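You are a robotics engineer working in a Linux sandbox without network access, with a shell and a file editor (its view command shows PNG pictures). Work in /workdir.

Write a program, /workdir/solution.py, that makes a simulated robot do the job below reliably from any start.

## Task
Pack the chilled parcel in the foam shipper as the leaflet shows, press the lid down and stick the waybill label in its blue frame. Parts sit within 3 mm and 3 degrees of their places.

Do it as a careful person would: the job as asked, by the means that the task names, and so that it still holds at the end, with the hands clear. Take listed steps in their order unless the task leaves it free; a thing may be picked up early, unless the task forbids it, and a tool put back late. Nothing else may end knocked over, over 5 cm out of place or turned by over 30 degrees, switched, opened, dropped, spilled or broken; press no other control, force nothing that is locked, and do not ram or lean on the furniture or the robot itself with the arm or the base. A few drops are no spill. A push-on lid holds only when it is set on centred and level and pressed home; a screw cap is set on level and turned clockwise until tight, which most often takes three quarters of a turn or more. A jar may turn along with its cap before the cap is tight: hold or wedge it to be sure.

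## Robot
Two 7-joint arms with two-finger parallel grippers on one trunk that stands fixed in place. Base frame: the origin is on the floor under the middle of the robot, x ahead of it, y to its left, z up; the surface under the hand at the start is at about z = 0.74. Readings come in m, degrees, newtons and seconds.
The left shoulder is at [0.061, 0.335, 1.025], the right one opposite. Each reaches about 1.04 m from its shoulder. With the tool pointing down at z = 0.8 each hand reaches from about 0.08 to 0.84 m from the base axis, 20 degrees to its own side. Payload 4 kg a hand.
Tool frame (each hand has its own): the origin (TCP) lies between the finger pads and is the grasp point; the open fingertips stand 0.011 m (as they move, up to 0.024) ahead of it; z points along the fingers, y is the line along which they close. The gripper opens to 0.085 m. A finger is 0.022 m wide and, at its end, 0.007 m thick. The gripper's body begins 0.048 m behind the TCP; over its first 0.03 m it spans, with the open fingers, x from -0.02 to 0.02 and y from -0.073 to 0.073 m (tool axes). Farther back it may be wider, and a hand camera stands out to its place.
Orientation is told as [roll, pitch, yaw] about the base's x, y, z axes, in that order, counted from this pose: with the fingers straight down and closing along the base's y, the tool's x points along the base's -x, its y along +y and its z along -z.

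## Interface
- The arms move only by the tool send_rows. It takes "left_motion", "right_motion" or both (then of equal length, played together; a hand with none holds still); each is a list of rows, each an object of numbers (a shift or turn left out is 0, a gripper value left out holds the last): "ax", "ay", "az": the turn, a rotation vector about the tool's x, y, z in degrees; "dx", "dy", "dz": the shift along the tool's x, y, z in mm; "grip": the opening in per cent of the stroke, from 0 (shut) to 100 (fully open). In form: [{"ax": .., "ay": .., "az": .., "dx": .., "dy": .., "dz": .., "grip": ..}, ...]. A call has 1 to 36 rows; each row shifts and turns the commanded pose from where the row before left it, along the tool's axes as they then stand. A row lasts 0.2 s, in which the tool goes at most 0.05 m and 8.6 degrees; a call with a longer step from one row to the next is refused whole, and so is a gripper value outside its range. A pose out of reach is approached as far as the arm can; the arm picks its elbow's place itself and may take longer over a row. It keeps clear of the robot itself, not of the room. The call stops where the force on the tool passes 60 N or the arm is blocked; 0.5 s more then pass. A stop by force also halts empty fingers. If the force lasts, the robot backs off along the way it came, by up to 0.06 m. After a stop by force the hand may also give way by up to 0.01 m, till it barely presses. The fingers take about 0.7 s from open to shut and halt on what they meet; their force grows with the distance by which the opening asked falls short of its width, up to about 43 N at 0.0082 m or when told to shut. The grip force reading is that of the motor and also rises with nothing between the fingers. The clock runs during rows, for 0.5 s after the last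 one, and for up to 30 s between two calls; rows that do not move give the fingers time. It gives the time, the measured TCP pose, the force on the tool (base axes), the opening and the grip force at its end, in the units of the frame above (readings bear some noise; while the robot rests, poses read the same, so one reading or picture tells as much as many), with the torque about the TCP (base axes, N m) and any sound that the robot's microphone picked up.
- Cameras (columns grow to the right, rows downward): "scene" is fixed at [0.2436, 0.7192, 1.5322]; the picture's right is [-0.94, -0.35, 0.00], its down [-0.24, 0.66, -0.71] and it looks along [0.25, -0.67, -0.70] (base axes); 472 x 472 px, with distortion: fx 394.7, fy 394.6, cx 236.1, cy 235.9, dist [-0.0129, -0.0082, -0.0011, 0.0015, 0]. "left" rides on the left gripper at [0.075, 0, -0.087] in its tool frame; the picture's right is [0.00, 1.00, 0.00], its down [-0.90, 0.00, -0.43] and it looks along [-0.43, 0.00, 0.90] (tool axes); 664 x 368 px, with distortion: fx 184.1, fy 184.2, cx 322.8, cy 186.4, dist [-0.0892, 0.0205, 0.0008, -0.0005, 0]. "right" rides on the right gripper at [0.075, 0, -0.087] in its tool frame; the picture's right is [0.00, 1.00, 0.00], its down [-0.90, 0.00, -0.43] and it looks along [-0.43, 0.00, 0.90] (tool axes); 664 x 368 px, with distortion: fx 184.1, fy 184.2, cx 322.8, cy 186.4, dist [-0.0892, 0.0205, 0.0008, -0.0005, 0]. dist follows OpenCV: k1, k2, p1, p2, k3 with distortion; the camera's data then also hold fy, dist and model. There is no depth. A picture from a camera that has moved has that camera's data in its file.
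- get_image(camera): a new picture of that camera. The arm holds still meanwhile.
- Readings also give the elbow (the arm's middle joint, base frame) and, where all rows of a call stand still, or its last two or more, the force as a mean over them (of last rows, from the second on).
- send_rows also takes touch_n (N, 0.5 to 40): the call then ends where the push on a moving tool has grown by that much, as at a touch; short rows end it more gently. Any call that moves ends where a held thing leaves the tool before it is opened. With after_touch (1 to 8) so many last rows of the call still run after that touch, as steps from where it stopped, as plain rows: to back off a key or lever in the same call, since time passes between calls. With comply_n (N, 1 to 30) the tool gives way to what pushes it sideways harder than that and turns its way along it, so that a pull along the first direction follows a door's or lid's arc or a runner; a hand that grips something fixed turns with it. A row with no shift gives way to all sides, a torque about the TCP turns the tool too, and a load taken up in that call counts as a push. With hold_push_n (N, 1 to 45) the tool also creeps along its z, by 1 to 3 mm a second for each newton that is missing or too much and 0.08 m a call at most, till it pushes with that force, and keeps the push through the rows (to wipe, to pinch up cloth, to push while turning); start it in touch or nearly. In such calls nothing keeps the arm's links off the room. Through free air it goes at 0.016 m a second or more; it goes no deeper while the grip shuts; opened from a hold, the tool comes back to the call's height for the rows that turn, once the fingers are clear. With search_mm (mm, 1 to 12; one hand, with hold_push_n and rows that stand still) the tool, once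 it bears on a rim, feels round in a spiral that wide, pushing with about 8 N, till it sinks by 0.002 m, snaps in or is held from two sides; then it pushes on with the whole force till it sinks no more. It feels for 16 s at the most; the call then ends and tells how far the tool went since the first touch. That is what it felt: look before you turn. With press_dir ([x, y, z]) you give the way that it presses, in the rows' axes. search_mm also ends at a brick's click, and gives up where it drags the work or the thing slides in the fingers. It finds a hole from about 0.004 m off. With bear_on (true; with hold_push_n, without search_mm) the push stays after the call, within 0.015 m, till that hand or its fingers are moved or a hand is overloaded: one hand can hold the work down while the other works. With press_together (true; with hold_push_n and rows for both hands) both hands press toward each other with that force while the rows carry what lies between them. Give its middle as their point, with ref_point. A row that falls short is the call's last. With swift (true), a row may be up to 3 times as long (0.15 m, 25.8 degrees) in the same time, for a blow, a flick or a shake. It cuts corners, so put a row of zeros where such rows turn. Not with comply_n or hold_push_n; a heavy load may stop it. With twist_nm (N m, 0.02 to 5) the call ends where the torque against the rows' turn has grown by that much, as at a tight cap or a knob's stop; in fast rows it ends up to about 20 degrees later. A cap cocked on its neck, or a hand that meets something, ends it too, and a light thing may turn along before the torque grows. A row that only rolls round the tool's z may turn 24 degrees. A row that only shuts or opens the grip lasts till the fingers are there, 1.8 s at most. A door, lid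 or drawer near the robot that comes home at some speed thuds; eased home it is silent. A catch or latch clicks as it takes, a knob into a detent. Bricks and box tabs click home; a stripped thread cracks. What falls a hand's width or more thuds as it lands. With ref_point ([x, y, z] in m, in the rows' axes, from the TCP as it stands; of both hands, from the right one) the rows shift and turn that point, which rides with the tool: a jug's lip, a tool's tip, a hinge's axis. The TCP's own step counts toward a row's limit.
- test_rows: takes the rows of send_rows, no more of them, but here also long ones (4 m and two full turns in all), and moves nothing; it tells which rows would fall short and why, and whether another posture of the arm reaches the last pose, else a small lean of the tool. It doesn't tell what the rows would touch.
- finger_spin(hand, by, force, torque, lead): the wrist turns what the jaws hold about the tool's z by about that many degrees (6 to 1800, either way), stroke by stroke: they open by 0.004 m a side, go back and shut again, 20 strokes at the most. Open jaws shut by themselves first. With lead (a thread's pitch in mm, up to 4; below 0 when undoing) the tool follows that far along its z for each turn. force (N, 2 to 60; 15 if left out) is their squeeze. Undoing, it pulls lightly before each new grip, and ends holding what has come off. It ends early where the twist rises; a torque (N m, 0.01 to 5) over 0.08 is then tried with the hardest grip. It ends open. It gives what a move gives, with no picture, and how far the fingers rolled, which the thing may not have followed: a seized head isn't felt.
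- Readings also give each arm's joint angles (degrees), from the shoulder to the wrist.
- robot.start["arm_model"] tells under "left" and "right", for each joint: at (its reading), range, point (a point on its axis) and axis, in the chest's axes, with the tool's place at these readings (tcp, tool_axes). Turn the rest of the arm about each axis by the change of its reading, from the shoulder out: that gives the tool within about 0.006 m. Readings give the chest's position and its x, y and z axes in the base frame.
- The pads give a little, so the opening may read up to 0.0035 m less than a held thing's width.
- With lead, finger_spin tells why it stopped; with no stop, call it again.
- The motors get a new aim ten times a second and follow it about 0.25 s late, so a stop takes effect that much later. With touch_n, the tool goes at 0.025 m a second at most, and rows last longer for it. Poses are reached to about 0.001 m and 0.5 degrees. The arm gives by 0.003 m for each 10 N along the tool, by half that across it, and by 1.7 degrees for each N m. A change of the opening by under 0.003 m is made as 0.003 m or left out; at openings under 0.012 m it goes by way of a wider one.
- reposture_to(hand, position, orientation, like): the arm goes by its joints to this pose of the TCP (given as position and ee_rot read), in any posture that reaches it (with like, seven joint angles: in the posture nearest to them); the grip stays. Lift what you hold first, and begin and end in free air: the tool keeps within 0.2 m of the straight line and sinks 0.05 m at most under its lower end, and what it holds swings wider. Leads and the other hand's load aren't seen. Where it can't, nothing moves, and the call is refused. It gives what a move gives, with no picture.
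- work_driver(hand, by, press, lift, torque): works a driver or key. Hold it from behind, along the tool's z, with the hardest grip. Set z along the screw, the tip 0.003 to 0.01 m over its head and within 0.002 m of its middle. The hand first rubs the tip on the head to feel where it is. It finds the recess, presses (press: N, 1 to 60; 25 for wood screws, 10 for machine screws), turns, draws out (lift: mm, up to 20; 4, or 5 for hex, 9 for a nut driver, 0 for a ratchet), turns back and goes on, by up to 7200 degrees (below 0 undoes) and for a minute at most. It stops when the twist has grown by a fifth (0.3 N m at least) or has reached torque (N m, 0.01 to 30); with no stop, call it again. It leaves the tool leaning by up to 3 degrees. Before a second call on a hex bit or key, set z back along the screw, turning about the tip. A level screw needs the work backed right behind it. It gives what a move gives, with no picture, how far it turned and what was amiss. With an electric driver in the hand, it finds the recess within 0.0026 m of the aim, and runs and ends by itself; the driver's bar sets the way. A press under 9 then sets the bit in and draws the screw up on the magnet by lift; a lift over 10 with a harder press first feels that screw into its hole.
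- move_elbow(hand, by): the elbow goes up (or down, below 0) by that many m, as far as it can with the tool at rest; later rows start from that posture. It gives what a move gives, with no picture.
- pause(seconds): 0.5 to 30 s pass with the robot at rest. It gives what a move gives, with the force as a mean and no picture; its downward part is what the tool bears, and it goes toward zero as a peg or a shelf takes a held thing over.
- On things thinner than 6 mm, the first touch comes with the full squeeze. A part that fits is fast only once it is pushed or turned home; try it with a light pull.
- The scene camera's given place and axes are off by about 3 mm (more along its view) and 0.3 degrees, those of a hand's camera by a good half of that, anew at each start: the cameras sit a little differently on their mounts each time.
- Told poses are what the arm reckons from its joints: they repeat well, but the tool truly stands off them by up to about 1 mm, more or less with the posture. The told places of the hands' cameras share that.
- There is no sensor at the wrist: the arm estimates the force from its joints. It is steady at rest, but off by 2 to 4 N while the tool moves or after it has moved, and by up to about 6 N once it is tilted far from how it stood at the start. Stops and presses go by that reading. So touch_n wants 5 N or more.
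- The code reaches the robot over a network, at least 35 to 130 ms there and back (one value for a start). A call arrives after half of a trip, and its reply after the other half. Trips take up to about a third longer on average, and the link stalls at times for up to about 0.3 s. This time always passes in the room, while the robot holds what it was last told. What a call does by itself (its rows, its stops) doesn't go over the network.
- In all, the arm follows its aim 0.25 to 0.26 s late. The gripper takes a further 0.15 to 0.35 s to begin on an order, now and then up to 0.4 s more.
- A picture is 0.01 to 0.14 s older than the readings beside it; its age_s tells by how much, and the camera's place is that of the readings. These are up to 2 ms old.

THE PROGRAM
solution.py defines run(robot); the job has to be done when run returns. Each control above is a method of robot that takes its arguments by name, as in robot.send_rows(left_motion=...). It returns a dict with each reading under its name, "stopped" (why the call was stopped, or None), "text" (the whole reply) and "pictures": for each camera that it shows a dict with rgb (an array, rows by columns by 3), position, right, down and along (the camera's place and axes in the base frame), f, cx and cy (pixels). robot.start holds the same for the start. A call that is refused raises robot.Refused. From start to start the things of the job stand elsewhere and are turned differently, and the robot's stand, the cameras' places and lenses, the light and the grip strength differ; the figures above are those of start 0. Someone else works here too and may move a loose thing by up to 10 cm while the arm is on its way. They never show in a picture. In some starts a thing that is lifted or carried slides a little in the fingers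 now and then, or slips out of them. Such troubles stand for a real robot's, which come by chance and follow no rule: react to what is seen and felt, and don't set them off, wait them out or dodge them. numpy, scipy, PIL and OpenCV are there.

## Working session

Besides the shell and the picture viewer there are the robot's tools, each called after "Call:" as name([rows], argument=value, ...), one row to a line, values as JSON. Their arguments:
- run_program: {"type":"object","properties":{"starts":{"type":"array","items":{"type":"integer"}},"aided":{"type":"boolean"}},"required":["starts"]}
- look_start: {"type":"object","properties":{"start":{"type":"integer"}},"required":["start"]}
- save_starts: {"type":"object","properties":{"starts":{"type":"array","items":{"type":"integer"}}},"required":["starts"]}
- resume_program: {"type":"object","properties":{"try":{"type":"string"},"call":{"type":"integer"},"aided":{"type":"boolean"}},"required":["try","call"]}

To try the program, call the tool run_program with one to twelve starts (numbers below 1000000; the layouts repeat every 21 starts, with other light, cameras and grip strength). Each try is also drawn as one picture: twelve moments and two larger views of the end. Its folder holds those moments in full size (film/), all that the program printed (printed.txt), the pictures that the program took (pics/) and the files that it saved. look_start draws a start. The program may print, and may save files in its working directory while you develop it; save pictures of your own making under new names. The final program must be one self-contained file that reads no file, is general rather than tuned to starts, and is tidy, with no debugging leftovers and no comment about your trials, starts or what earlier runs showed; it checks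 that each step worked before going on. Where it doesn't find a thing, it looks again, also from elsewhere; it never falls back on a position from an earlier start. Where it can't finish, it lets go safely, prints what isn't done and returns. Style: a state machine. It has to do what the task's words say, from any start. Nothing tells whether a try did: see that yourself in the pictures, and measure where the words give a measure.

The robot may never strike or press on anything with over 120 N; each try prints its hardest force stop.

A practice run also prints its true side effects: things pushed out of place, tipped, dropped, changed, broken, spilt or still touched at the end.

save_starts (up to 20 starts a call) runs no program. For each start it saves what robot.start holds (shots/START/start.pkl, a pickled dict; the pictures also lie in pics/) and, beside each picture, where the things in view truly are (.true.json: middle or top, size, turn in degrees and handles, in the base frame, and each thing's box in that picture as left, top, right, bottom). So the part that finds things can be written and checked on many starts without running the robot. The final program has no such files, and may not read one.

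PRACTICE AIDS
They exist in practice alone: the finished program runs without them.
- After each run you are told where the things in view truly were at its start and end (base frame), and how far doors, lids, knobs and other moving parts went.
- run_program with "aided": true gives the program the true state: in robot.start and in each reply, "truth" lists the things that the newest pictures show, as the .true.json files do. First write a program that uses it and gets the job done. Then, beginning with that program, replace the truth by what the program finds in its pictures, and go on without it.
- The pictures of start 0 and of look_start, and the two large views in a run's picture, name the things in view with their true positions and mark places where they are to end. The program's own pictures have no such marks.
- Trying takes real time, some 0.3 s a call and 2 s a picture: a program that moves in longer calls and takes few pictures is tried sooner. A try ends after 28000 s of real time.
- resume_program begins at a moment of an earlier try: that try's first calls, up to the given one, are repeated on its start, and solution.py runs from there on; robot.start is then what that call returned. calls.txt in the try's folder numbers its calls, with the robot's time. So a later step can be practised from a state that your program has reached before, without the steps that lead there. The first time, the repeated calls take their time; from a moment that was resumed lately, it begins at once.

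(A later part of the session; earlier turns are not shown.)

```bash
cd /workdir && cat src/p00*.py src/p1*.py | head -520
```

```text
"""Pack the chilled parcel: dividers, bottles, ice bricks, lid and waybill label."""
import collections
import contextlib
import copy
import functools
import itertools
import operator

import cv2
import numpy as np
from scipy import ndimage, optimize, spatial
from scipy.spatial.transform import Rotation

UP = np.array([0.0, 0.0, 1.0])
HANDS, SIDES = ("left", "right"), (-1, 1)
first = operator.itemgetter(0)


# ---------------------------------------------------------------- geometry

def unit(v):
    v = np.asarray(v, float)
    return v / np.linalg.norm(v, axis=-1, keepdims=True)


def turn(axis, degrees):
    """Rotation matrix of a turn about an axis."""
    return Rotation.from_rotvec(unit(axis) * degrees, degrees=True).as_matrix()


def turn_vector(R):
    """Rotation vector of a matrix, in degrees."""
    return Rotation.from_matrix(R).as_rotvec(degrees=True)


def heading(degrees):
    return np.array([np.cos(np.radians(degrees)), np.sin(np.radians(degrees)), 0.0])


def bearing(v):
    return float(np.degrees(np.arctan2(v[1], v[0])))


def wrap(degrees, period=360.0):
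    return (degrees + period / 2) % period - period / 2


class Pose:
    """A rigid frame: its origin p and its axes, the columns of R."""

    def __init__(self, p=(0, 0, 0), R=None):
        self.p = np.array(p, float)
        self.R = np.eye(3) if R is None else np.array(R, float)

    @staticmethod
    def flat(x, y, z, yaw):
        return Pose((x, y, z), turn(UP, yaw))

    def __matmul__(self, other):
        return Pose(self.p + self.R @ other.p, self.R @ other.R)

    def inv(self):
        return Pose(-self.R.T @ self.p, self.R.T)

    def at(self, points):
        """Own coordinates to outer ones."""
        return np.asarray(points, float) @ self.R.T + self.p

    def local(self, points):
        """Outer coordinates to own ones."""
        return (np.asarray(points, float) - self.p) @ self.R

    def moved(self, shift):
        return Pose(self.p + shift, self.R)

    def raised(self, height):
        return self.moved(UP * height)

    def at_height(self, z):
        return self.raised(z - self.p[2])

    def nudged(self, step):
        """Shifted by step[:3] and turned by step[3:] (radians) about its origin, in outer axes."""
        return Pose(self.p + step[:3], Rotation.from_rotvec(step[3:6]).as_matrix() @ self.R)

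    def angle_to(self, other):
        return float(np.linalg.norm(turn_vector(self.R.T @ other.R)))

    @property
    def yaw(self):
        return bearing(self.R[:, 0])

    @property
    def tilt(self):
        return float(np.degrees(np.arccos(np.clip(self.R[2, 2], -1, 1))))


def apart(a, b):
    """The level distance between two poses."""
    return float(np.hypot(*(a.p - b.p)[:2]))


def hand_axes(camera_side, pitch=0.0, lean=0.0):
    """Tool axes: fingers down with the camera toward the bearing camera_side, then swung toward the
    camera's side by pitch (about the closing line) and toward the tool's y by lean."""
    x = heading(camera_side)
    R = np.column_stack([x, np.cross(-UP, x), -UP])
    return R @ turn((0, 1, 0), pitch) @ turn((-1, 0, 0), lean)
```

```bash
cd /workdir && cat src/p05*.py src/p20*.py src/p25*.py src/p30*.py src/p35*.py
```

```text
# Sizes in metres. A thing's origin is the middle of its underside, its x its long level axis.
TABLE = 0.740
SHIPPER_HALF = (0.1365, 0.078)          # outside of the shipper and of the lid
CAVITY_HALF = (0.119, 0.0605)
CROSS_WALL = 0.093                      # the walls between the bottles' bay and the brick pockets
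FLOOR, WALL_TOP, LEDGE, LIP, CAPS = 0.015, 0.042, 0.054, 0.063, 0.093
LID_TOP, HANDLE_TOP = 0.0555, 0.074
HANDLE_AT, HANDLE_HALF = 0.101, (0.011, 0.035)
FRAME_HALF, FRAME_LINE = (0.0745, 0.0555), 0.004
LABEL_HALF, LABEL_LEVEL = (0.065, 0.046), 0.0755
RACK_HALF, RACK_TOP, RACK_SLOTS = (0.099, 0.058), 0.005, (-0.026, 0.012, 0.050)
FULL_OPENING = 0.085
CAMERA_AT = np.array([0.075, 0, -0.087])


# ---------------------------------------------------------------- arm kinematics

def spin_z(a):
    c, s, o = np.cos(a), np.sin(a), np.zeros_like(a)
    return np.stack([c, -s, o, s, c, o, o, o, o + 1], -1).reshape(a.shape + (3, 3))


def spin_y(a):
    c, s, o = np.cos(a), np.sin(a), np.zeros_like(a)
    return np.stack([c, o, s, o, o + 1, o, -s, o, c], -1).reshape(a.shape + (3, 3))


class Kinematics:
    """A shoulder-elbow-wrist model of one arm, taken from the arm model that the robot tells."""

    SWIVELS = np.radians(np.arange(-80.0, 81.0, 8.0))

    def __init__(self, model, chest):
        self.model, self.chest = model, chest
        self.limits = np.array(model["range"], float)
        tool, points, axes = self.forward(np.zeros(7))
        self.shoulder = np.array([points[0][0], points[0][1], points[1][2]])
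        self.upper = points[3][2] - points[1][2]
        self.fore = points[5][2] - points[3][2]
        self.hand = tool.p[2] - points[5][2]
        self.signs = np.sign(axes[:, 1] + axes[:, 2])
        self.flange = tool.R
        self.outward = np.sign(self.shoulder[1])

    def forward(self, q):
        """The tool's pose, and each joint's point and axis, at these joint angles."""
        m, link, points, axes = self.model, self.chest, [], []
        for point, axis, zero, angle in zip(m["point"], m["axis"], m["at"], q):
            points.append(link.at(point))
            axes.append(link.R @ unit(axis))
            R = turn(axis, angle - zero)
            link = link @ Pose(np.array(point) - R @ point, R)
        return link @ Pose(m["tcp"], np.array(m["tool_axes"]).T), np.array(points), np.array(axes)

    def wrist(self, pose):
        """Where the wrist is for a tool pose, counted from the shoulder."""
        return pose.p - self.hand * pose.R[:, 2] - self.shoulder

    def nearest(self, height):
        """The least level distance of the wrist at this height at which the upper arm still leans forward."""
        elbow = self.upper * heading(82)
        return elbow[0] + np.sqrt(max(self.fore ** 2 - (elbow[1] - height) ** 2, 0))

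    def posture(self, pose, longest=0.722):
        """The easiest joint angles for a pose and their cost, or (None, inf) if it is out of reach."""
        wrist = self.wrist(pose)
        d = np.linalg.norm(wrist)
        if not 0.275 < d < longest:
            return None, np.inf
        n = wrist / d
        top = unit(UP - n * n[2])
        side = np.cross(top, n) * self.outward
        along = (d * d + self.upper ** 2 - self.fore ** 2) / (2 * d)
        swivel = self.SWIVELS[:, None]
        elbow = n * along + np.sqrt(self.upper ** 2 - along ** 2) * (top * np.cos(swivel) + side * np.sin(swivel))
        a1, a2 = np.arctan2(elbow[:, 1], elbow[:, 0]), np.arccos(elbow[:, 2] / self.upper)
        R = spin_z(a1) @ spin_y(a2)
        fore = np.einsum("nji,nj->ni", R, (wrist - elbow) / self.fore)
        a3, a4 = np.arctan2(fore[:, 1], fore[:, 0]), np.arccos(np.clip(fore[:, 2], -1, 1))
        W = (R @ spin_z(a3) @ spin_y(a4)).transpose(0, 2, 1) @ pose.R @ self.flange.T
        a5, a6 = np.arctan2(W[:, 1, 2], W[:, 0, 2]), np.arccos(np.clip(W[:, 2, 2], -1, 1))
        a7 = np.arctan2(W[:, 2, 1], -W[:, 2, 0])
        both = [(a1, a2, a3, a4, a5, a6, a7), (a1, a2, a3, a4, a5 + np.pi, -a6, a7 + np.pi)]
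        q = wrap(np.degrees(np.vstack([np.stack(a, 1) for a in both]))) * self.signs
        room = np.minimum(q - self.limits[:, 0], self.limits[:, 1] - q)
        cost = (np.tile((np.degrees(self.SWIVELS) - 12) / 40, 2) ** 2 + (q[:, 4] / 100) ** 4 + (q[:, 6] / 140) ** 4
                + (np.clip(20 - np.abs(q[:, 5]), 0, None) / 20) ** 2
                + (np.clip(20 - room, 0, None) ** 2).sum(1) / 150 + (max(d - 0.68, 0) / 0.03) ** 2
                + (max(self.nearest(wrist[2]) - np.hypot(*wrist[:2]), 0) / 0.01) ** 2)
        cost[room.min(1) < 5] = np.inf
        best = int(np.argmin(cost))
        return (q[best], float(cost[best])) if np.isfinite(cost[best]) else (None, np.inf)


# ---------------------------------------------------------------- the hand's shape

def box_corners(x, y, z):
    return np.array([(a, b, c) for a in x for b in y for c in z], float)


def circle(radius, z, count=28):
    return np.array([radius * heading(360 * (k + 0.5) / count) + z * UP for k in range(count)])


def tip_ahead(opening):
    """How far the fingertips stand ahead of the TCP: they swing forward as they shut."""
    return np.sqrt(0.05715 ** 2 - (opening / 2 - 0.005) ** 2) - 0.0325


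def fingertips(spot, axes):
    """The tool's pose at which the shut fingertips, pitched or not, just touch a level face at this spot."""
    return Pose(spot - tip_ahead(0) * axes[:, 2] + 0.011 * np.sign(round(axes[2, 0], 2)) * axes[:, 0], axes)


def finger_sections(opening):
    """Cross sections of one finger from its tip back to the palm, each as four corners in tool axes."""
    y, tip = opening / 2, tip_ahead(opening)
    rows = [(tip, y, y + 0.007, 0.011), (tip - 0.019, y, y + 0.010, 0.011), (tip - 0.036, y, y + 0.016, 0.014),
            (tip - 0.050, 0.6 * y, y + 0.030, 0.020), (-0.062, 0.0, 0.054 + 0.45 * y, 0.020),
            (-0.085, 0.0, 0.054 + 0.45 * y, 0.020)]
    return [box_corners((-x, x), (inner, outer), (z,)) for z, inner, outer, x in rows]


@functools.lru_cache(maxsize=None)
def hand_points(opening):
    """Points over the fingers, palm, wrist and camera in tool axes, for checking the room around them."""
    s = finger_sections(opening)
    finger = np.vstack([a + (b - a) * t for a, b in zip(s, s[1:]) for t in (0, 0.33, 0.67)] + s[-1:])
    finger = np.vstack([finger, finger * [0, 1, 1]])
    return np.vstack([finger, finger * [1, -1, 1]]
                     + [circle(r, -z, 12) for z, r in ((0.085, 0.038), (0.12, 0.044), (0.17, 0.047),
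                                                       (0.22, 0.047), (0.27, 0.047), (0.32, 0.05))]
                     + [box_corners((0.058,), (-0.02, 0.02), (-0.092,)),
                        box_corners((0.092,), (-0.02, 0.02), (-0.076,)),
                        box_corners((0.106,), (-0.02, 0.02), (-0.105,)),
                        box_corners((0.085,), (-0.046, 0, 0.046), (-0.150, -0.185)),
                        box_corners((-0.062,), (-0.025, 0.025), (-0.090, -0.135))])


# ---------------------------------------------------------------- pictures

def ramp(value, low, high):
    return np.clip((value - low) / (high - low), 0, 1)


def excess(a, b):
    return (a - b) / (a + b + 8)


# Picture planes in which edges are looked for, and masks that tell how much a pixel is of a colour.
PLANES = {
    "light": lambda r, g, b: 0.45 * r + 0.4 * g + 0.15 * b,
    "red": lambda r, g, b: r - g,
    "yellow": lambda r, g, b: g - b,
    "blue": lambda r, g, b: b - r,
    "brown": lambda r, g, b: r - b,
    "card": lambda r, g, b: 50 * PLANES["is brown"](r, g, b),
    "is white": lambda r, g, b: ramp(np.minimum(r, b), 105, 140),
    "is paper": lambda r, g, b: ramp(cv2.dilate(np.minimum(r, b), np.ones((2, 2))), 125, 175),
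    "is cream": lambda r, g, b: ramp(excess(r, b), -0.02, 0.0) * ramp(g, 80, 100),
    "is red": lambda r, g, b: ramp(excess(r, g), 0.2, 0.3),
    "is yellow": lambda r, g, b: ramp(excess(np.minimum(r, g), b), 0.3, 0.42),
    "is blue": lambda r, g, b: ramp(excess(b, r), 0.21, 0.3),
    "is ice": lambda r, g, b: np.maximum(PLANES["is blue"](r, g, b), ramp(b - r, 45, 65)),
    "is card": lambda r, g, b: PLANES["is brown"](r, g, b) * ramp(excess(g, b), 0.10, 0.16),
    "is ink": lambda r, g, b: ramp(b - r - cv2.medianBlur(b - r, 5), 2, 14),
    "is brown": lambda r, g, b: (ramp(excess(r, b), 0.06, 0.14) * ramp(excess(r, g), 0.03, 0.07)
                                 * ramp(excess(r, g), 0.32, 0.24) * ramp(excess(g, b), 0.48, 0.38)),
}
TABLE_COLOUR = np.array([91.0, 108.0, 120.0])


class View:
    """One picture with its camera. `mount` corrects the camera's told place, in the camera's own axes;
    `gain` evens out its colours; `clear` marks the pixels that show the room."""

    def __init__(self, picture, mount=None, gain=1.0):
        self.rgb = (np.asarray(picture["rgb"]) * gain).astype(np.float32)
        axes = np.column_stack([picture["right"], picture["down"], picture["along"]])
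        self.told = Pose(picture["position"], Rotation.from_matrix(axes).as_matrix())
        self.camera = self.told @ (mount or Pose())
        self.focal = np.array([picture["f"], picture.get("fy", picture["f"])])
        self.centre = np.array([picture["cx"], picture["cy"]])
        self.dist = np.asarray(picture.get("dist", np.zeros(5)), float)
        self.clear = np.zeros(self.rgb.shape[:2], np.float32)
        self.clear[2:-2, 2:-2] = 1
        self.planes = {}

    def pixels(self, q):
        """Pixels of points in the camera's axes; those behind it land far outside the picture."""
        ahead = q[..., 2] > 0.01
        xy = np.clip(q[..., :2] / np.where(ahead, q[..., 2], 1.0)[..., None], -5, 5)
        x, y = xy[..., 0], xy[..., 1]
        k1, k2, p1, p2, k3 = self.dist
        r = x * x + y * y
        g = 1 + r * (k1 + r * (k2 + r * k3))
        bent = np.stack([x * g + 2 * p1 * x * y + p2 * (r + 2 * x * x),
                         y * g + 2 * p2 * x * y + p1 * (r + 2 * y * y)], -1)
        return np.where((ahead & (r < 6))[..., None], bent * self.focal + self.centre, -1000.0)

    def project(self, points):
        return self.pixels(self.camera.local(points))

    def hide(self, points, margin=3):
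        """Marks the picture of the convex body round these points as not clear."""
        share = np.linspace(0, 1, 4)[:, None, None, None]
        uv = self.project((points[:, None] * share + points[None] * (1 - share)).reshape(-1, 3))
        uv = uv[uv[:, 0] > -999]
        if len(uv) > 2:
            hull = cv2.convexHull(np.round(uv).astype(np.int32))
            cv2.fillConvexPoly(self.clear, hull, 0)
            cv2.polylines(self.clear, [hull], True, 0, 2 * margin)

    def without(self, bodies):
        """This view with several bodies hidden."""
        view = copy.copy(self)
        view.clear = self.clear.copy()
        for points in bodies:
            view.hide(points, 1)
        return view

    def hide_fingers(self, tool, opening):
        sections = finger_sections(opening)
        for a, b in zip(sections, sections[1:]):
            for side in (1, -1):
                self.hide(tool.at(np.vstack([a, b]) * [1, side, 1]))
        self.hide(tool.at(box_corners((-0.02, 0.02), (-0.02, 0.02), (-0.085, -0.050))))

    def hide_hand(self, tool, opening):
        """Marks the picture of the other hand as not clear."""
        self.hide_fingers(tool, opening)
        points = hand_points(FULL_OPENING)
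        self.hide(tool.at(points[points[:, 2] < -0.07]))

    def plane(self, name):
        if name not in self.planes:
            self.planes[name] = np.ascontiguousarray(PLANES[name](*cv2.split(self.rgb)), np.float32)
        return self.planes[name]

    @staticmethod
    def sample(image, uv):
        uv = np.asarray(uv, np.float32)
        if uv.ndim == 3:
            return cv2.remap(image, uv, None, cv2.INTER_LINEAR)
        return cv2.remap(image, uv[None], None, cv2.INTER_LINEAR)[0]

    def sees(self, points):
        return self.sample(self.clear, self.project(points)) > 0.99

    def table_colours(self):
        """The colours of the pixels that look like the bare table."""
        x, y = np.meshgrid(np.arange(0.28, 0.8, 0.012), np.arange(-0.5, 0.45, 0.012))
        points = np.column_stack([x.ravel(), y.ravel(), np.full(x.size, TABLE)])
        colours = self.sample(self.rgb, self.project(points))[self.sees(points)]
        blueness = excess(colours[:, 2], colours[:, 0])
        return colours[(blueness > 0.03) & (blueness < 0.26) & (colours[:, 1] > 1.05 * colours[:, 0])]


# ---------------------------------------------------------------- fitting shapes to pictures

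class Edges:
    """Points on a thing's edges, in its own axes, each with the edge's direction and the side on which
    the picture plane is brighter."""

    def __init__(self, plane, points, along, bright, least=3.0):
        self.plane, self.points, self.along, self.bright, self.least = plane, points, along, bright, least

    def only(self, keep):
        return Edges(self.plane, self.points[keep], self.along[keep], self.bright[keep], self.least)


def rectangle(plane, half, z, bright_inside=True, pitch=0.006, trim=0.004):
    """The edges of a level rectangle."""
    points, along, inward = [], [], []
    for axis in (0, 1):
        run = np.linspace(trim - half[axis], half[axis] - trim, max(3, int(2 * half[axis] / pitch)))
        t, n = np.eye(3)[axis], np.eye(3)[1 - axis]
        for sign in (-1, 1):
            points.append(run[:, None] * t + sign * half[1 - axis] * n + z * UP)
            along.append(np.tile(t, (len(run), 1)))
            inward.append(np.tile(-sign * n, (len(run), 1)))
    return Edges(plane, np.vstack(points), np.vstack(along), np.vstack(inward) * (1 if bright_inside else -1))


def silhouette(plane, pieces, eye, pitch=0.003):
    """The outline, seen from `eye`, of convex pieces that are brighter than what lies behind them."""
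    ahead = unit(np.vstack(pieces).mean(0) - eye)
    across = np.linalg.svd(ahead[None])[2][1:]

    def flat(points):
        return (100 * (points - eye) @ across.T / np.maximum((points - eye) @ ahead, 1e-3)[:, None]).astype(np.float32)

    rings = [piece[cv2.convexHull(flat(piece), returnPoints=False)[:, 0]] for piece in pieces]
    points, along, bright = [], [], []
    for ring, piece in zip(rings, pieces):
        others = [flat(other) for other in rings if other is not ring]
        for a, b in zip(ring, np.roll(ring, -1, 0)):
            count = max(1, round(np.linalg.norm(b - a) / pitch))
            run = a + (b - a) * ((np.arange(count) + 0.5) / count)[:, None]
            for point, (u, v) in zip(run, flat(run).tolist()):
                if all(cv2.pointPolygonTest(other, (u, v), True) < -0.3 for other in others):
                    points.append(point)
                    along.append(b - a)
                    bright.append(piece.mean(0) - point)
    points, along, bright = (np.reshape(v, (-1, 3)) for v in (points, along, bright))
    return Edges(plane, points, unit(along), unit(bright), least=6.0)


class Trace:
    """Where a picture shows a thing's edges: each point's step, looked for within `reach` pixels across it."""

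    def __init__(self, view, edges, pose, reach):
        self.view, self.looked = view, 0
        self.points, self.uv, self.normal = np.zeros((0, 3)), np.zeros((0, 2)), np.zeros((0, 2))
        if len(edges.points):
            edges = edges.only(view.sees(pose.at(edges.points)))
        if len(edges.points):
            self.measure(edges, pose, reach)

    def measure(self, edges, pose, reach):
        view, world = self.view, pose.at(edges.points)
        uv = view.project(world)
        along = unit(view.project(world + 1e-4 * edges.along @ pose.R.T) - uv + 1e-9)
        normal = along[:, ::-1] * [1, -1]
        side = ((view.project(world + 1e-4 * edges.bright @ pose.R.T) - uv) * normal).sum(1)
        normal *= np.where(side < 0, -1, 1)[:, None]
        steps = np.arange(-reach - 1.5, reach + 1.51, 0.5)
        line = uv[:, None] + steps[:, None] * normal[:, None]
        profile = sum(view.sample(view.plane(edges.plane), line + k * along[:, None]) for k in (-0.7, 0, 0.7)) / 3
        slope = (profile[:, 4:] + profile[:, 3:-1] - profile[:, 1:-3] - profile[:, :-4]) / 3
        clear = view.sample(view.clear, line[:, 3:-3]) > 0.99
        steps, rows = steps[3:-3], np.arange(len(uv))
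        peaks = slope[:, 1:-1] * (clear & (slope[:, 1:-1] >= slope[:, :-2]) & (slope[:, 1:-1] > slope[:, 2:]))
        best = np.argmax(peaks * np.exp(-0.5 * (steps / reach) ** 2), 1)
        before, at, after = (slope[rows, best + k] for k in range(3))
        offset = steps[best] + 0.25 * np.clip((after - before) / np.maximum(2 * at - before - after, 1e-6), -1, 1)
        found = peaks[rows, best] > edges.least
        self.looked = len(uv)
        self.points, self.uv, self.normal = edges.points[found], (uv + offset[:, None] * normal)[found], normal[found]

    def misses(self, pose, camera=None):
        seen = self.view.pixels((camera or self.view.camera).local(pose.at(self.points)))
        return ((seen - self.uv) * self.normal).sum(1)


def traces(shape, pose, views, reach):
    found = [Trace(view, edges, pose, reach) for view in views for edges in shape(pose.local(view.camera.p))]
    return [t for t in found if t.looked]


def solve(misses, start, scale, rounds=3):
    """Robust least squares. `misses(x)` is in pixels; x counts in expected spreads, which hold it near 0."""
    x = np.array(start, float)
    for _ in range(rounds):
        r = misses(x)
        J = np.column_stack([(misses(x + 1e-3 * e) - r) / 1e-3 for e in np.eye(len(x))])
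        w = 1 / (1 + (r / scale) ** 2) ** 2
        x -= np.linalg.solve(J.T @ (J * w[:, None]) + np.eye(len(x)), J.T @ (w * r) + x)
    return x


def freedoms(*ways):
    """The ways in which a fit may move a thing: ("shift", direction, metres) or ("turn", axis, degrees)."""
    return np.array([np.r_[unit(v) * size, 0, 0, 0] if way == "shift" else np.r_[0, 0, 0, unit(v) * np.radians(size)]
                     for way, v, size in ways])


ON_LEVEL = freedoms(("shift", (1, 0, 0), 0.01), ("shift", (0, 1, 0), 0.01), ("turn", UP, 8))
ANYHOW = freedoms(("shift", (1, 0, 0), 0.005), ("shift", (0, 1, 0), 0.005), ("shift", UP, 0.008),
                  ("turn", UP, 3), ("turn", (1, 0, 0), 3), ("turn", (0, 1, 0), 3))


class Fit:
    """A shape fitted to pictures: its pose, how many edge points could be seen and the share that agree."""

    def __init__(self, shape, guess, views, free=ON_LEVEL, reaches=(5, 3, 2)):
        x, self.pose, found = np.zeros(len(free)), guess, []
        for reach in reaches:
            found = traces(shape, self.pose, views, reach)
            if not found:
                break
            x = solve(lambda x: np.concatenate([t.misses(guess.nudged(x @ free)) for t in found]), x, reach / 2.5)
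            self.pose = guess.nudged(x @ free)
        self.seen = sum(t.looked for t in found)
        self.share = sum(int((np.abs(t.misses(self.pose)) < 1.0).sum()) for t in found) / max(self.seen, 1)

    def good(self, share=0.55, seen=20):
        return self.share >= share and self.seen >= seen


def calibrate(views, shape, guess, mount):
    """Finds a hand camera's mount error from its pictures of a level thing. Gives it and the thing's pose."""
    spread = np.array([0.002, 0.002, 0.002, 0.004, 0.004, 0.004])
    x = np.r_[np.r_[mount.p, np.radians(turn_vector(mount.R))] / spread, np.zeros(3)]

    def unpack(x):
        return Pose().nudged(x[:6] * spread), guess.nudged(x[6:] @ ON_LEVEL)

    def misses(x):
        mount, pose = unpack(x)
        return np.concatenate([np.zeros(0)] + [t.misses(pose, t.view.told @ mount) for t in found])

    for reach in (8, 6, 4, 2, 2):
        mount, pose = unpack(x)
        for view in views:
            view.camera = view.told @ mount
        found = traces(shape, pose, views, reach)
        x = solve(misses, x, reach / 3)
    return unpack(x)


class Layer:
    """A level cut through a thing, for the search: a rounded rectangle with a band that shows the mask's
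    colour and a band that doesn't. Bands count from the outline outward."""

    def __init__(self, mask, z, half, radius=0.0, shows=(-1, -0.001), lacks=(0.003, 0.010)):
        self.mask, self.z, self.half, self.radius = mask, z, np.array(half), radius
        self.shows, self.lacks = shows, lacks

    def kernel(self, yaw, cell):
        n = int((np.hypot(*self.half) + 0.014) / cell)
        fine = (np.arange(-3 * n - 1, 3 * n + 2) * cell / 3).astype(np.float32)
        c, s = np.float32(heading(yaw)[:2])
        a = np.abs(fine[:, None] * c + fine * s) - np.float32(self.half[0] - self.radius)
        b = np.abs(fine * c - fine[:, None] * s) - np.float32(self.half[1] - self.radius)
        d = np.hypot(np.maximum(a, 0), np.maximum(b, 0)) + np.minimum(np.maximum(a, b), 0) - self.radius
        shows, lacks = ((d > low) & (d < high) for low, high in (self.shows, self.lacks))
        kernel = (shows / shows.sum() - lacks / lacks.sum()).astype(np.float32)
        return 9 * cv2.resize(kernel, (2 * n + 1, 2 * n + 1), interpolation=cv2.INTER_AREA)


def search(layers, yaws, views, area, base, cell, count):
    """The likeliest places of a thing that stands on the level `base` within the area (x0, x1, y0, y1)."""
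    rim = max(np.hypot(*layer.half) for layer in layers)
    xs, ys = np.arange(area[0] - rim, area[1] + rim, cell), np.arange(area[2] - rim, area[3] + rim, cell)
    grid = np.stack(np.meshgrid(xs, ys, [0.0], indexing="ij"), -1)[:, :, 0]
    maps = []
    for layer in layers:
        points = grid + UP * (base + layer.z)
        total, weight = np.zeros(grid.shape[:2], np.float32), np.full(grid.shape[:2], 0.01, np.float32)
        for view in views:
            uv, rays = view.project(points), view.camera.p - points
            w = view.sample(view.clear, uv) * rays[..., 2] / np.linalg.norm(rays, axis=-1) ** 2
            total += w * view.sample(view.plane(layer.mask), uv)
            weight += w
        maps.append(total / weight)
    scores = np.array([sum(cv2.filter2D(level, -1, layer.kernel(yaw, cell), borderType=cv2.BORDER_CONSTANT)
                           for layer, level in zip(layers, maps)) for yaw in yaws]) / len(layers)
    best, which = scores.max(0), scores.argmax(0)
    inside = ((grid[..., :2] >= area[::2]) & (grid[..., :2] <= area[1::2])).all(-1)
    peaks = np.argwhere((best == ndimage.maximum_filter(best, int(0.03 / cell))) & (best > 0.15) & inside)
    peaks = sorted(peaks.tolist(), key=lambda ij: -best[ij[0], ij[1]])[:count]
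    return [(Pose.flat(xs[i], ys[j], base, yaws[which[i, j]]), float(best[i, j])) for i, j in peaks]
```

```bash
cd /workdir && cat src/p40*.py src/p45*.py src/p50*.py
```

```text
# ---------------------------------------------------------------- the things of the job

def slab(half, bottom, top):
    return box_corners((-half[0], half[0]), (-half[1], half[1]), (bottom, top))


def facing(edges, eye, least):
    """Keeps the edges from whose dark side the eye looks, by at least the slope `least`."""
    rays = eye - edges.points
    return edges.only(-(rays * edges.bright).sum(1) > least * rays[:, 2])


class Body:
    """An upright box in a thing's axes, with its upright edges rounded by `radius`."""

    def __init__(self, half, bottom, top, centre=(0, 0), radius=0.0):
        self.centre = np.array([*centre, (bottom + top) / 2])
        self.half, self.radius = np.array([*half, (top - bottom) / 2]), radius
        if radius:
            self.corners = np.vstack([circle(radius, bottom, 12), circle(radius, top, 12)])
        else:
            self.corners = slab(half, bottom, top) + [*centre, 0]

    def distance(self, points):
        q = np.abs(points - self.centre) - self.half + [self.radius, self.radius, 0]
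        side = np.hypot(*np.maximum(q[:, :2], 0).T) + np.minimum(q[:, :2].max(1), 0) - self.radius
        return np.hypot(np.maximum(side, 0), np.maximum(q[:, 2], 0)) + np.minimum(np.maximum(side, q[:, 2]), 0)


class Kind:
    """What a kind of thing measures and looks like. `shape(eye)` gives the edges to fit, `layers` the cuts
    to search with, `period` the turn after which it looks the same (None: any)."""

    def __init__(self, name, bodies, shape, layers=(), period=180, base=TABLE):
        self.name, self.bodies, self.shape = name, bodies, shape
        self.layers, self.period, self.base = layers, period, base
        self.corners = np.vstack([body.corners for body in bodies])
        self.size = np.hypot(*self.corners[:, :2].T).max()
        self.height = self.corners[:, 2].max()

    def top_shape(self, eye):
        """The edges that still show once the thing is packed."""
        return [edges.only(edges.points[:, 2] > 0.033) for edges in self.shape(eye)]

    def outline(self, eye):
        """The edges of a divider that hangs free."""
        return [silhouette("card", [self.corners], eye)]

    def spot(self, views, area, count, base=None):
        """Rough poses of such things in the area, each with a score."""
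        large = self.size > 0.05
        yaws = np.arange(0, self.period, 4 if large else 10) if self.period else [0.0]
        return search(self.layers, yaws, views, area, base or self.base, 0.004 if large else 0.003, count)

    def find(self, views, area, count=1, guesses=(), base=None):
        """Up to `count` fits of such things standing in the area, the best first."""
        fits = [(Fit(self.shape, pose, views, reaches=(8, 4, 2, 2)), 0.6) for pose in guesses]
        for pose, score in self.spot(views, area, count + 3, base):
            # A single picture places a thing poorly along the line of sight.
            sight = unit((pose.p - views[0].camera.p) * [1, 1, 0])
            fits += [(Fit(self.shape, pose.moved(sight * shift), views, reaches=(8, 4, 2, 2)), score)
                     for shift in ((0, -0.012, 0.012) if len(views) == 1 else (0,))]
        found = []
        for fit, _ in sorted(fits, key=lambda pair: -pair[0].share - pair[1]):
            if fit.good(0.45) and all(np.linalg.norm(fit.pose.p - other.pose.p) > 0.025 for other in found):
                found.append(fit)
        return found[:count]


SHIPPER_OUTSIDE = rectangle("light", SHIPPER_HALF, LEDGE)
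SHIPPER_INSIDE = rectangle("light", CAVITY_HALF, LIP, bright_inside=False)
LABEL_EDGES = rectangle("light", LABEL_HALF, 0.0, pitch=0.004)
RACK_EDGES = rectangle("brown", RACK_HALF, RACK_TOP)
BOTTLE_PIECES = [np.vstack([circle(0.0175, 0.078), circle(0.0175, 0.058)]),
                 np.vstack([circle(0.017, 0.058), circle(0.026, 0.045), circle(0.026, 0.034)])]
BRICK_PIECES = [np.vstack([slab((0.0272, 0.0093), 0.0025, 0.0655), slab((0.0247, 0.0068), 0, 0.068)])]


def shipper_shape(eye):
    return [facing(SHIPPER_OUTSIDE, eye, -1.0), facing(SHIPPER_INSIDE, eye, 0.15)]


def rack_shape(eye):
    return [facing(RACK_EDGES, eye, -0.3)]


def bottle_kind(name, colour):
    bodies = [Body((r, r), bottom, top, radius=r)
              for r, bottom, top in ((0.026, 0, 0.047), (0.0215, 0.047, 0.053), (0.0175, 0.053, 0.078))]
    layers = [Layer("is " + colour, z, (r, r), r) for z, r in ((0.077, 0.0175), (0.042, 0.026))]
    return Kind(name, bodies, lambda eye: [silhouette(colour, BOTTLE_PIECES, eye)], layers, None)


def divider_kind(name, length):
    half = (length / 2, 0.0015)
    top = rectangle("brown", half, 0.044, pitch=0.004, trim=0.001)
    return Kind(name, [Body(half, 0, 0.044)], lambda eye: [top])


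def frame_lines(z, width=1.0, pitch=0.006):
    """The outer and inner edges of the lid's blue frame."""
    return [rectangle("blue", np.add(FRAME_HALF, side * FRAME_LINE / 2) * (1, width), z, side > 0, pitch, 0.007)
            for side in SIDES]


def lid_kind(width):
    """The lid, squeezed to this share of its width."""
    half, frame, handle = (np.multiply(half, (1, width)) for half in (SHIPPER_HALF, FRAME_HALF, HANDLE_HALF))
    edges = [rectangle("light", half, LID_TOP)] + frame_lines(LID_TOP, width)
    bodies = [Body(half, 0, LID_TOP)] + [Body(handle, LID_TOP, HANDLE_TOP, (s * HANDLE_AT, 0)) for s in SIDES]
    return Kind("lid", bodies, lambda eye: edges,
                [Layer("is white", LID_TOP, half, shows=(-0.03, -0.002)),
                 Layer("is ink", LID_TOP, frame, shows=(-0.002, 0.002), lacks=(0.006, 0.012))])


WALL = 0.0175 / 2
SHIPPER = Kind("shipper",
               [Body(SHIPPER_HALF, 0, FLOOR)]
               + [Body((SHIPPER_HALF[0], WALL), 0, LIP, (0, s * (CAVITY_HALF[1] + WALL))) for s in SIDES]
               + [Body((WALL, SHIPPER_HALF[1]), 0, LIP, (s * (CAVITY_HALF[0] + WALL), 0)) for s in SIDES]
               + [Body((0.0035, CAVITY_HALF[1]), 0, WALL_TOP, (s * CROSS_WALL, 0)) for s in SIDES],
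               shipper_shape,
               [Layer("is white", LEDGE, SHIPPER_HALF, shows=(-0.015, -0.002)),
                Layer("is white", LIP, CAVITY_HALF, shows=(0.001, 0.008), lacks=(-0.010, -0.002))])
LID, SQUEEZED_LID = lid_kind(1.0), lid_kind(0.6)
LABEL = Kind("waybill label", [Body(LABEL_HALF, 0, 0.0005)], lambda eye: [LABEL_EDGES],
             [Layer("is paper", 0.0, LABEL_HALF, shows=(-0.012, -0.001))], base=TABLE + LABEL_LEVEL)
RACK = Kind("divider rack",
            [Body((RACK_HALF[0], 0.046), 0, RACK_TOP, (0, 0.012))]
            + [Body((half, 0.0012), 0, 0.016, (0, slot + s * 0.004))
               for half, slot in zip((0.093, 0.063, 0.063), RACK_SLOTS) for s in SIDES],
            rack_shape, [Layer("is brown", RACK_TOP, RACK_HALF, shows=(-0.03, -0.002))])
CHILLI = bottle_kind("chilli sauce bottle", "red")
HONEY = bottle_kind("honey bottle", "yellow")
BRICK = Kind("ice brick", [Body((0.0275, 0.0095), 0, 0.068)],
             lambda eye: [silhouette("blue", BRICK_PIECES, eye, 0.002)],
             [Layer("is blue", z, (0.0275, 0.0095)) for z in (0.066, 0.035, 0.003)])
LONG_DIVIDER = divider_kind("long divider", 0.179)
SHORT_DIVIDER = divider_kind("short divider", 0.118)


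# ---------------------------------------------------------------- the room

class Thing:
    """A thing of the job where it was last seen; `place` is its place in the shipper once it is packed.
    It is `fallen` if it doesn't stand on the table or in the rack."""

    def __init__(self, kind, pose, fallen=False):
        self.kind, self.pose, self.place, self.fallen = kind, pose, None, fallen

    def corners(self):
        return self.pose.at(self.kind.corners)

    def middle(self):
        return self.pose.at(UP * self.kind.height / 2)

    def likeliest(self, pose):
        """Of the poses in which the thing looks the same, the one that is turned least from its last."""
        spin = pose.yaw - self.pose.yaw
        return pose @ Pose.flat(0, 0, 0, wrap(spin, self.kind.period) - spin) if self.kind.period else pose


# The fixed furniture, in the axes of the divider rack, whose y faces the robot.
LEAFLET = Body((0.215, 0.05), 0, 0.31, (0, -0.05))
LEAFLET_FOOT = Pose((0, -0.064, 0), turn((1, 0, 0), 30))
NEXT_LEAFLET_AT = -0.755
NEXT_STATIONS = [Body((0.205, 0.1125), 0, 0.092, (-0.655, 0.1425)), Body((0.2, 0.3), 0, 0.07, (0.79, 0.1))]
BACK_WALL = Body((1.0, 0.1), 0, 1.0, (0, -0.35))
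TRUNK = Body((0.13, 0.42), 0, 1.15)
DISPENSER = Body((0.060, 0.059), -LABEL_LEVEL, 0, (0.019, 0))


class Room:
    """What stands on the table."""

    def __init__(self):
        self.things, self.dispenser = [], None
        self.furniture = [(Pose(), [TRUNK])]

    def furnish(self, rack, views):
        """Notes the rack and the furniture round it. The views tell where along the wall the leaflet leans."""
        foot, xs = rack @ LEAFLET_FOOT, np.arange(-0.4, 0.5, 0.005)
        points = foot.at([[(x, 0, z) for z in (0.04, 0.06, 0.08, 0.1, 0.12)] for x in xs])
        votes = sum(view.sample(view.clear * (view.plane("is cream") - 0.4), view.project(points)) for view in views)
        leaflet_at = xs[np.argmax(np.convolve(votes.sum(1), np.ones(85), "same"))]
        self.things.append(Thing(RACK, rack))
        self.furniture += [(foot @ Pose((x, 0, 0)), [LEAFLET]) for x in (leaflet_at, NEXT_LEAFLET_AT)]
        self.furniture.append((rack, NEXT_STATIONS + [BACK_WALL]))

    def all(self, kind):
        return [thing for thing in self.things if thing.kind is kind]

    def one(self, kind):
        return next(iter(self.all(kind)), None)

    def loose(self, kind):
        return [thing for thing in self.all(kind) if not thing.place]

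    def at(self, place):
        return next((thing for thing in self.things if thing.place is place), None)

    def in_shipper(self, pose):
        return bool((np.abs(self.one(SHIPPER).pose.local(pose.p)[:2]) < SHIPPER_HALF).all())

    def move(self, thing, pose):
        """Notes a thing's new pose. What is packed goes along with the shipper."""
        pose = thing.likeliest(pose)
        if thing.kind is SHIPPER:
            for packed in self.things:
                if packed.place:
                    packed.pose = pose @ thing.pose.inv() @ packed.pose
        thing.pose = pose

    def obstacles(self, without=None):
        found = self.furniture + [(t.pose, t.kind.bodies) for t in self.things if t is not without]
        return found + [(self.dispenser, [DISPENSER])] if self.dispenser else found

    def gaps(self, points, without=None, heed=0.04):
        """The distances of these points from the table, and then from each obstacle that lies within `heed`."""
        gaps = [points[:, 2].min() - TABLE, heed]
        for pose, bodies in self.obstacles(without):
            local = pose.local(points)
            low, high = local.min(0) - heed, local.max(0) + heed
            gaps += [body.distance(local).min() for body in bodies
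                     if (body.centre + body.half > low).all() and (body.centre - body.half < high).all()]
        return np.array(gaps)

    def highest(self, without=None):
        return max([TABLE + 0.095] + [thing.corners()[:, 2].max() for thing in self.things if thing is not without])


# ---------------------------------------------------------------- the arms

DOWN = np.diag([-1.0, 1.0, -1.0])
HEADROOM = 0.02                         # between what is carried and the highest thing on the table


class Setback(Exception):
    """A step that didn't work out."""


def between(a, b, step, twist=0.0):
    """Poses along the straight way from a to b, at most `step` apart, turning by `twist` about the vertical."""
    rest = turn_vector(a.R.T @ turn(UP, -twist) @ b.R)
    count = int(np.ceil(max(np.linalg.norm(b.p - a.p) / step, (abs(twist) + np.linalg.norm(rest)) / 8, 1)))
    return [Pose(a.p + (b.p - a.p) * t,
                 turn(UP, twist * t) @ a.R @ Rotation.from_rotvec(rest * t, degrees=True).as_matrix())
            for t in np.arange(1, count + 1) / count]


def rows(path):
    """The rows that lead from each pose to the next."""
    steps = (np.r_[1000 * a.local(b.p), turn_vector(a.R.T @ b.R)] for a, b in zip(path, path[1:]))
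    return [dict(zip(("dx", "dy", "dz", "ax", "ay", "az"), step.tolist())) for step in steps]


class Link:
    """The robot's controls, and the newest readings."""

    def __init__(self, robot):
        self.robot, self.readings = robot, dict(robot.start)

    def call(self, control, **arguments):
        try:
            reply = getattr(self.robot, control)(**arguments)
        except self.robot.Refused as refusal:
            raise Setback(f"{control} was refused: {refusal}") from refusal
        self.readings.update(reply)
        return reply


class Arm:
    """One arm with its camera. `aim` is the pose that it was last sent to, `load` the plan whose thing it holds."""

    def __init__(self, link, hand):
        self.link, self.hand = link, hand
        chest = Pose(link.readings["chest position"], np.array(link.readings["chest axes"]).T)
        self.kinematics = Kinematics(link.readings["arm_model"][hand], chest)
        self.aim, self.load = self.pose, None
        self.mount, self.gain, self.calibrated = Pose(), 1.0, False
        self.rest = Pose((0.42, 0.45 * self.kinematics.outward, 1.02), hand_axes(0))

    def reading(self, name):
        return self.link.readings[f"{self.hand}_{name}"]

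    @property
    def pose(self):
        turned = Rotation.from_euler("xyz", self.reading("ee_rot"), degrees=True).as_matrix()
        return Pose(self.reading("position"), turned @ DOWN)

    @property
    def width(self):
        return self.reading("gripper_width")

    @property
    def held(self):
        return self.load and self.load.thing

    def is_at(self, pose, distance, angle):
        return np.linalg.norm(self.pose.p - pose.p) < distance and self.pose.angle_to(pose) < angle

    def follow(self, path, opening=None, **options):
        """Goes along the poses, one a row. Tells whether the hand came to the last one."""
        path = [self.aim] + path + path[-1:]
        motion = rows(path)
        if opening is not None:
            motion[0]["grip"] = 100 * opening / FULL_OPENING
        for done in range(0, len(motion), 36):
            part = motion[done:done + 36]
            reply = self.link.call("send_rows", **{self.hand + "_motion": part}, **options)
            self.aim = path[done + len(part)]
            came = not reply["stopped"] and self.is_at(self.aim, 0.012, 4)
            if not came or not self.is_at(self.aim, 0.0022, 1.2):
                self.aim = self.pose
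            if not came:
                return False
        return True

    def can_follow(self, path):
        every = len(path) // 30 + 1
        motion = rows([self.aim] + path[every - 1::every] + path[-1:])
        return "fall short" not in self.link.robot.test_rows(**{self.hand + "_motion": motion})["text"]

    def line(self, goal, step=0.03, **options):
        return self.follow(between(self.aim, goal, step), **options)

    def go(self, goal, step=0.03, **options):
        if not self.line(goal, step, **options):
            raise Setback(f"the {self.hand} hand didn't get where it was sent")

    def lift(self, height):
        self.line(self.within_reach(self.aim.raised(height)))

    def back_off(self, distance, step=0.01):
        self.line(self.aim.moved(-distance * self.aim.R[:, 2]), step)

    def settle(self, goal):
        """Takes out what the hand stands off the goal, and gives the aim at which it stands best."""
        for _ in range(3):
            off = goal.p - self.pose.p
            if np.hypot(*off[:2]) < 0.0008 and abs(off[2]) < 0.0012 and self.pose.angle_to(goal) < 0.6:
                break
            self.line(Pose(self.aim.p + 0.7 * off, goal.R))
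        return self.aim

    def grip(self, opening):
        self.link.call("send_rows", **{self.hand + "_motion": [{"grip": 100 * opening / FULL_OPENING}]})

    def let_go(self):
        self.grip(self.load.release)
        self.load = None

    def reposture(self, goal):
        angles, _ = self.kinematics.posture(goal, 0.733)
        if angles is None:
            raise Setback(f"the {self.hand} arm can't reach there")
        orientation = Rotation.from_matrix(goal.R @ DOWN).as_euler("xyz", degrees=True)
        reply = self.link.call("reposture_to", hand=self.hand, position=goal.p.tolist(),
                               orientation=orientation.tolist(), like=angles.tolist())
        self.aim = goal if self.is_at(goal, 0.0022, 1.2) else self.pose
        if reply["stopped"]:
            raise Setback(f"the {self.hand} arm was stopped")

    def within_reach(self, pose):
        """The pose, shifted level toward the shoulder or away from it as far as the arm demands."""
        wrist = self.kinematics.wrist(pose)
        level = np.hypot(*wrist[:2])
        allowed = np.clip(level, self.kinematics.nearest(wrist[2]), np.sqrt(max(0.727 ** 2 - wrist[2] ** 2, 0)))
        return pose.moved((allowed - level) * unit(wrist * [1, 1, 0]))

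    def twist_to(self, goal):
        """The turn about the vertical to the goal that keeps the wrist's last joint within its range."""
        model = self.kinematics
        x, y, z, w = Rotation.from_matrix(goal.R @ self.aim.R.T).as_quat()
        twist = wrap(np.degrees(2 * np.arctan2(z, w)))
        angles, _ = model.posture(self.within_reach(goal), 0.733)
        if angles is None:
            return twist
        swing = wrap(bearing(model.wrist(goal)) - bearing(model.wrist(self.aim)))
        roll = swing + model.signs[6] * (self.reading("joint angles")[6] - angles[6])
        return roll + wrap(twist - roll)

    def route(self, goal, twist, room):
        """The way across over everything on the table, bent where there is too little room."""
        start, end, routes = self.aloft(self.aim, room), self.aloft(goal, room), []
        for back, up in ((0, 0), (0.05, 0), (0.1, 0), (0.05, 0.05), (0.15, 0.05), (-0.08, 0.05)):
            a, b = (pose.moved(np.array([-back, 0, up])) for pose in (start, end))
            across = [start] + between(start, a, 0.04) + between(a, b, 0.046, twist) + between(b, end, 0.04)
            across = [self.within_reach(self.aloft(pose, room)) for pose in across]
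            routes.append((min(room.gaps(pose.at(self.shape()), self.held).min() for pose in across), across))
            if routes[-1][0] > 0.012:
                break
        return max(routes, key=first)[1]

    def shape(self):
        """Points over the hand and its load, in tool axes."""
        return np.vstack([hand_points(FULL_OPENING)] + ([self.load.outline()] if self.load else []))

    def aloft(self, pose, room, headroom=HEADROOM):
        """The pose, raised till the hand and its load are over everything on the table."""
        level = room.highest(self.held) + headroom
        return pose.raised(max(0.0, level - pose.at(self.shape())[:, 2].min()))

    def way(self, goal, room):
        """A path up, across and down to the goal that the arm can follow, or None."""
        near = self.twist_to(goal)
        for twist in (near, near - 360 * np.sign(near))[:1 + (abs(near) > 70)]:
            across = self.route(goal, twist, room)
            corners = [self.aim] + across + [goal]
            path = [pose for a, b in zip(corners, corners[1:])
                    if np.linalg.norm(a.p - b.p) > 2e-4 or a.angle_to(b) > 0.1
                    for pose in between(a, b, 0.048 if b in across[1:] else 0.03)] or [goal]
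            if self.can_follow(path):
                return path
        return None

    def travel(self, goal, room, opening=FULL_OPENING):
        """Goes to the goal over everything on the table. Empty fingers take the given opening on the way."""
        if room.gaps(goal.at(hand_points(opening)), self.held).min() < -0.005:
            raise Setback(f"there is no room for the {self.hand} hand")
        path = self.way(goal, room)
        if not path:
            self.line(self.within_reach(self.aloft(self.aim, room, 0.07)))
            if self.reading("joint angles")[1] < 0:
                # The shoulder has turned over; it can only turn back where the upper arm stands upright.
                self.line(self.rest)
                self.reposture(self.rest)
            self.reposture(self.within_reach(self.aloft(goal, room, 0.07)))
            path = between(self.aim, goal, 0.03)
        self.follow(path, None if self.load else opening)
        if self.link.readings["stopped"]:
            raise Setback(f"the {self.hand} arm was stopped on its way")
        if not self.is_at(goal, 0.0022, 1.2):
            self.go(goal)

    def retire(self, room):
        if not self.is_at(self.rest, 0.01, 5):
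            self.travel(self.rest, room)

    def press(self, pads, forces, room):
        """Presses straight down with the shut fingertips at each of these poses in turn."""
        self.travel(pads[0].raised(0.03), room, opening=0)
        for pad, force in zip(pads, forces):
            over = pad.at_height(max(self.aim.p[2], pad.p[2] + 0.012))
            self.follow(between(self.aim, over, 0.04) + between(over, pad.raised(0.002), 0.008))
            self.follow([self.aim] * 9, hold_push_n=force, press_dir=(-pad.R[2]).tolist(), bear_on=True)
            firm = self.reading("contact_force")[2] > 0.6 * force and -0.025 < self.pose.p[2] - pad.p[2] < 0.006
            self.line(self.aim.at_height(pad.p[2] + 0.035), 0.015)
            if not firm:
                raise Setback("the fingers found nothing firm to press")

    def body(self, pose, opening):
        """Points along the arm and over its hand at a pose, each with the radius of what lies round it."""
        hand = pose.at(hand_points(opening))
        angles, _ = self.kinematics.posture(pose, 0.733)
        joints = self.kinematics.forward(self.reading("joint angles") if angles is None else angles)[1]
        links = np.vstack([np.linspace(joints[1], joints[3], 8), np.linspace(joints[3], joints[5], 8)])
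        return np.vstack([hand, links]), np.r_[np.zeros(len(hand)), np.full(len(links), 0.05)]

    def crowding(self, pose, opening, others):
        """A cost that grows as the arm at this pose nears the other arm's bodies, and is infinite close by."""
        points, radii = self.body(pose, opening)
        gap = min((spatial.distance.cdist(points, other) - radii[:, None] - thick).min() for other, thick in others)
        return 0.6 / gap if gap > 0.03 else np.inf

    def look(self):
        """A new view, without the fingers."""
        view = View(self.link.robot.get_image(camera=self.hand)["pictures"][self.hand], self.mount, self.gain)
        view.hide_fingers(self.pose, self.width)
        return view
```

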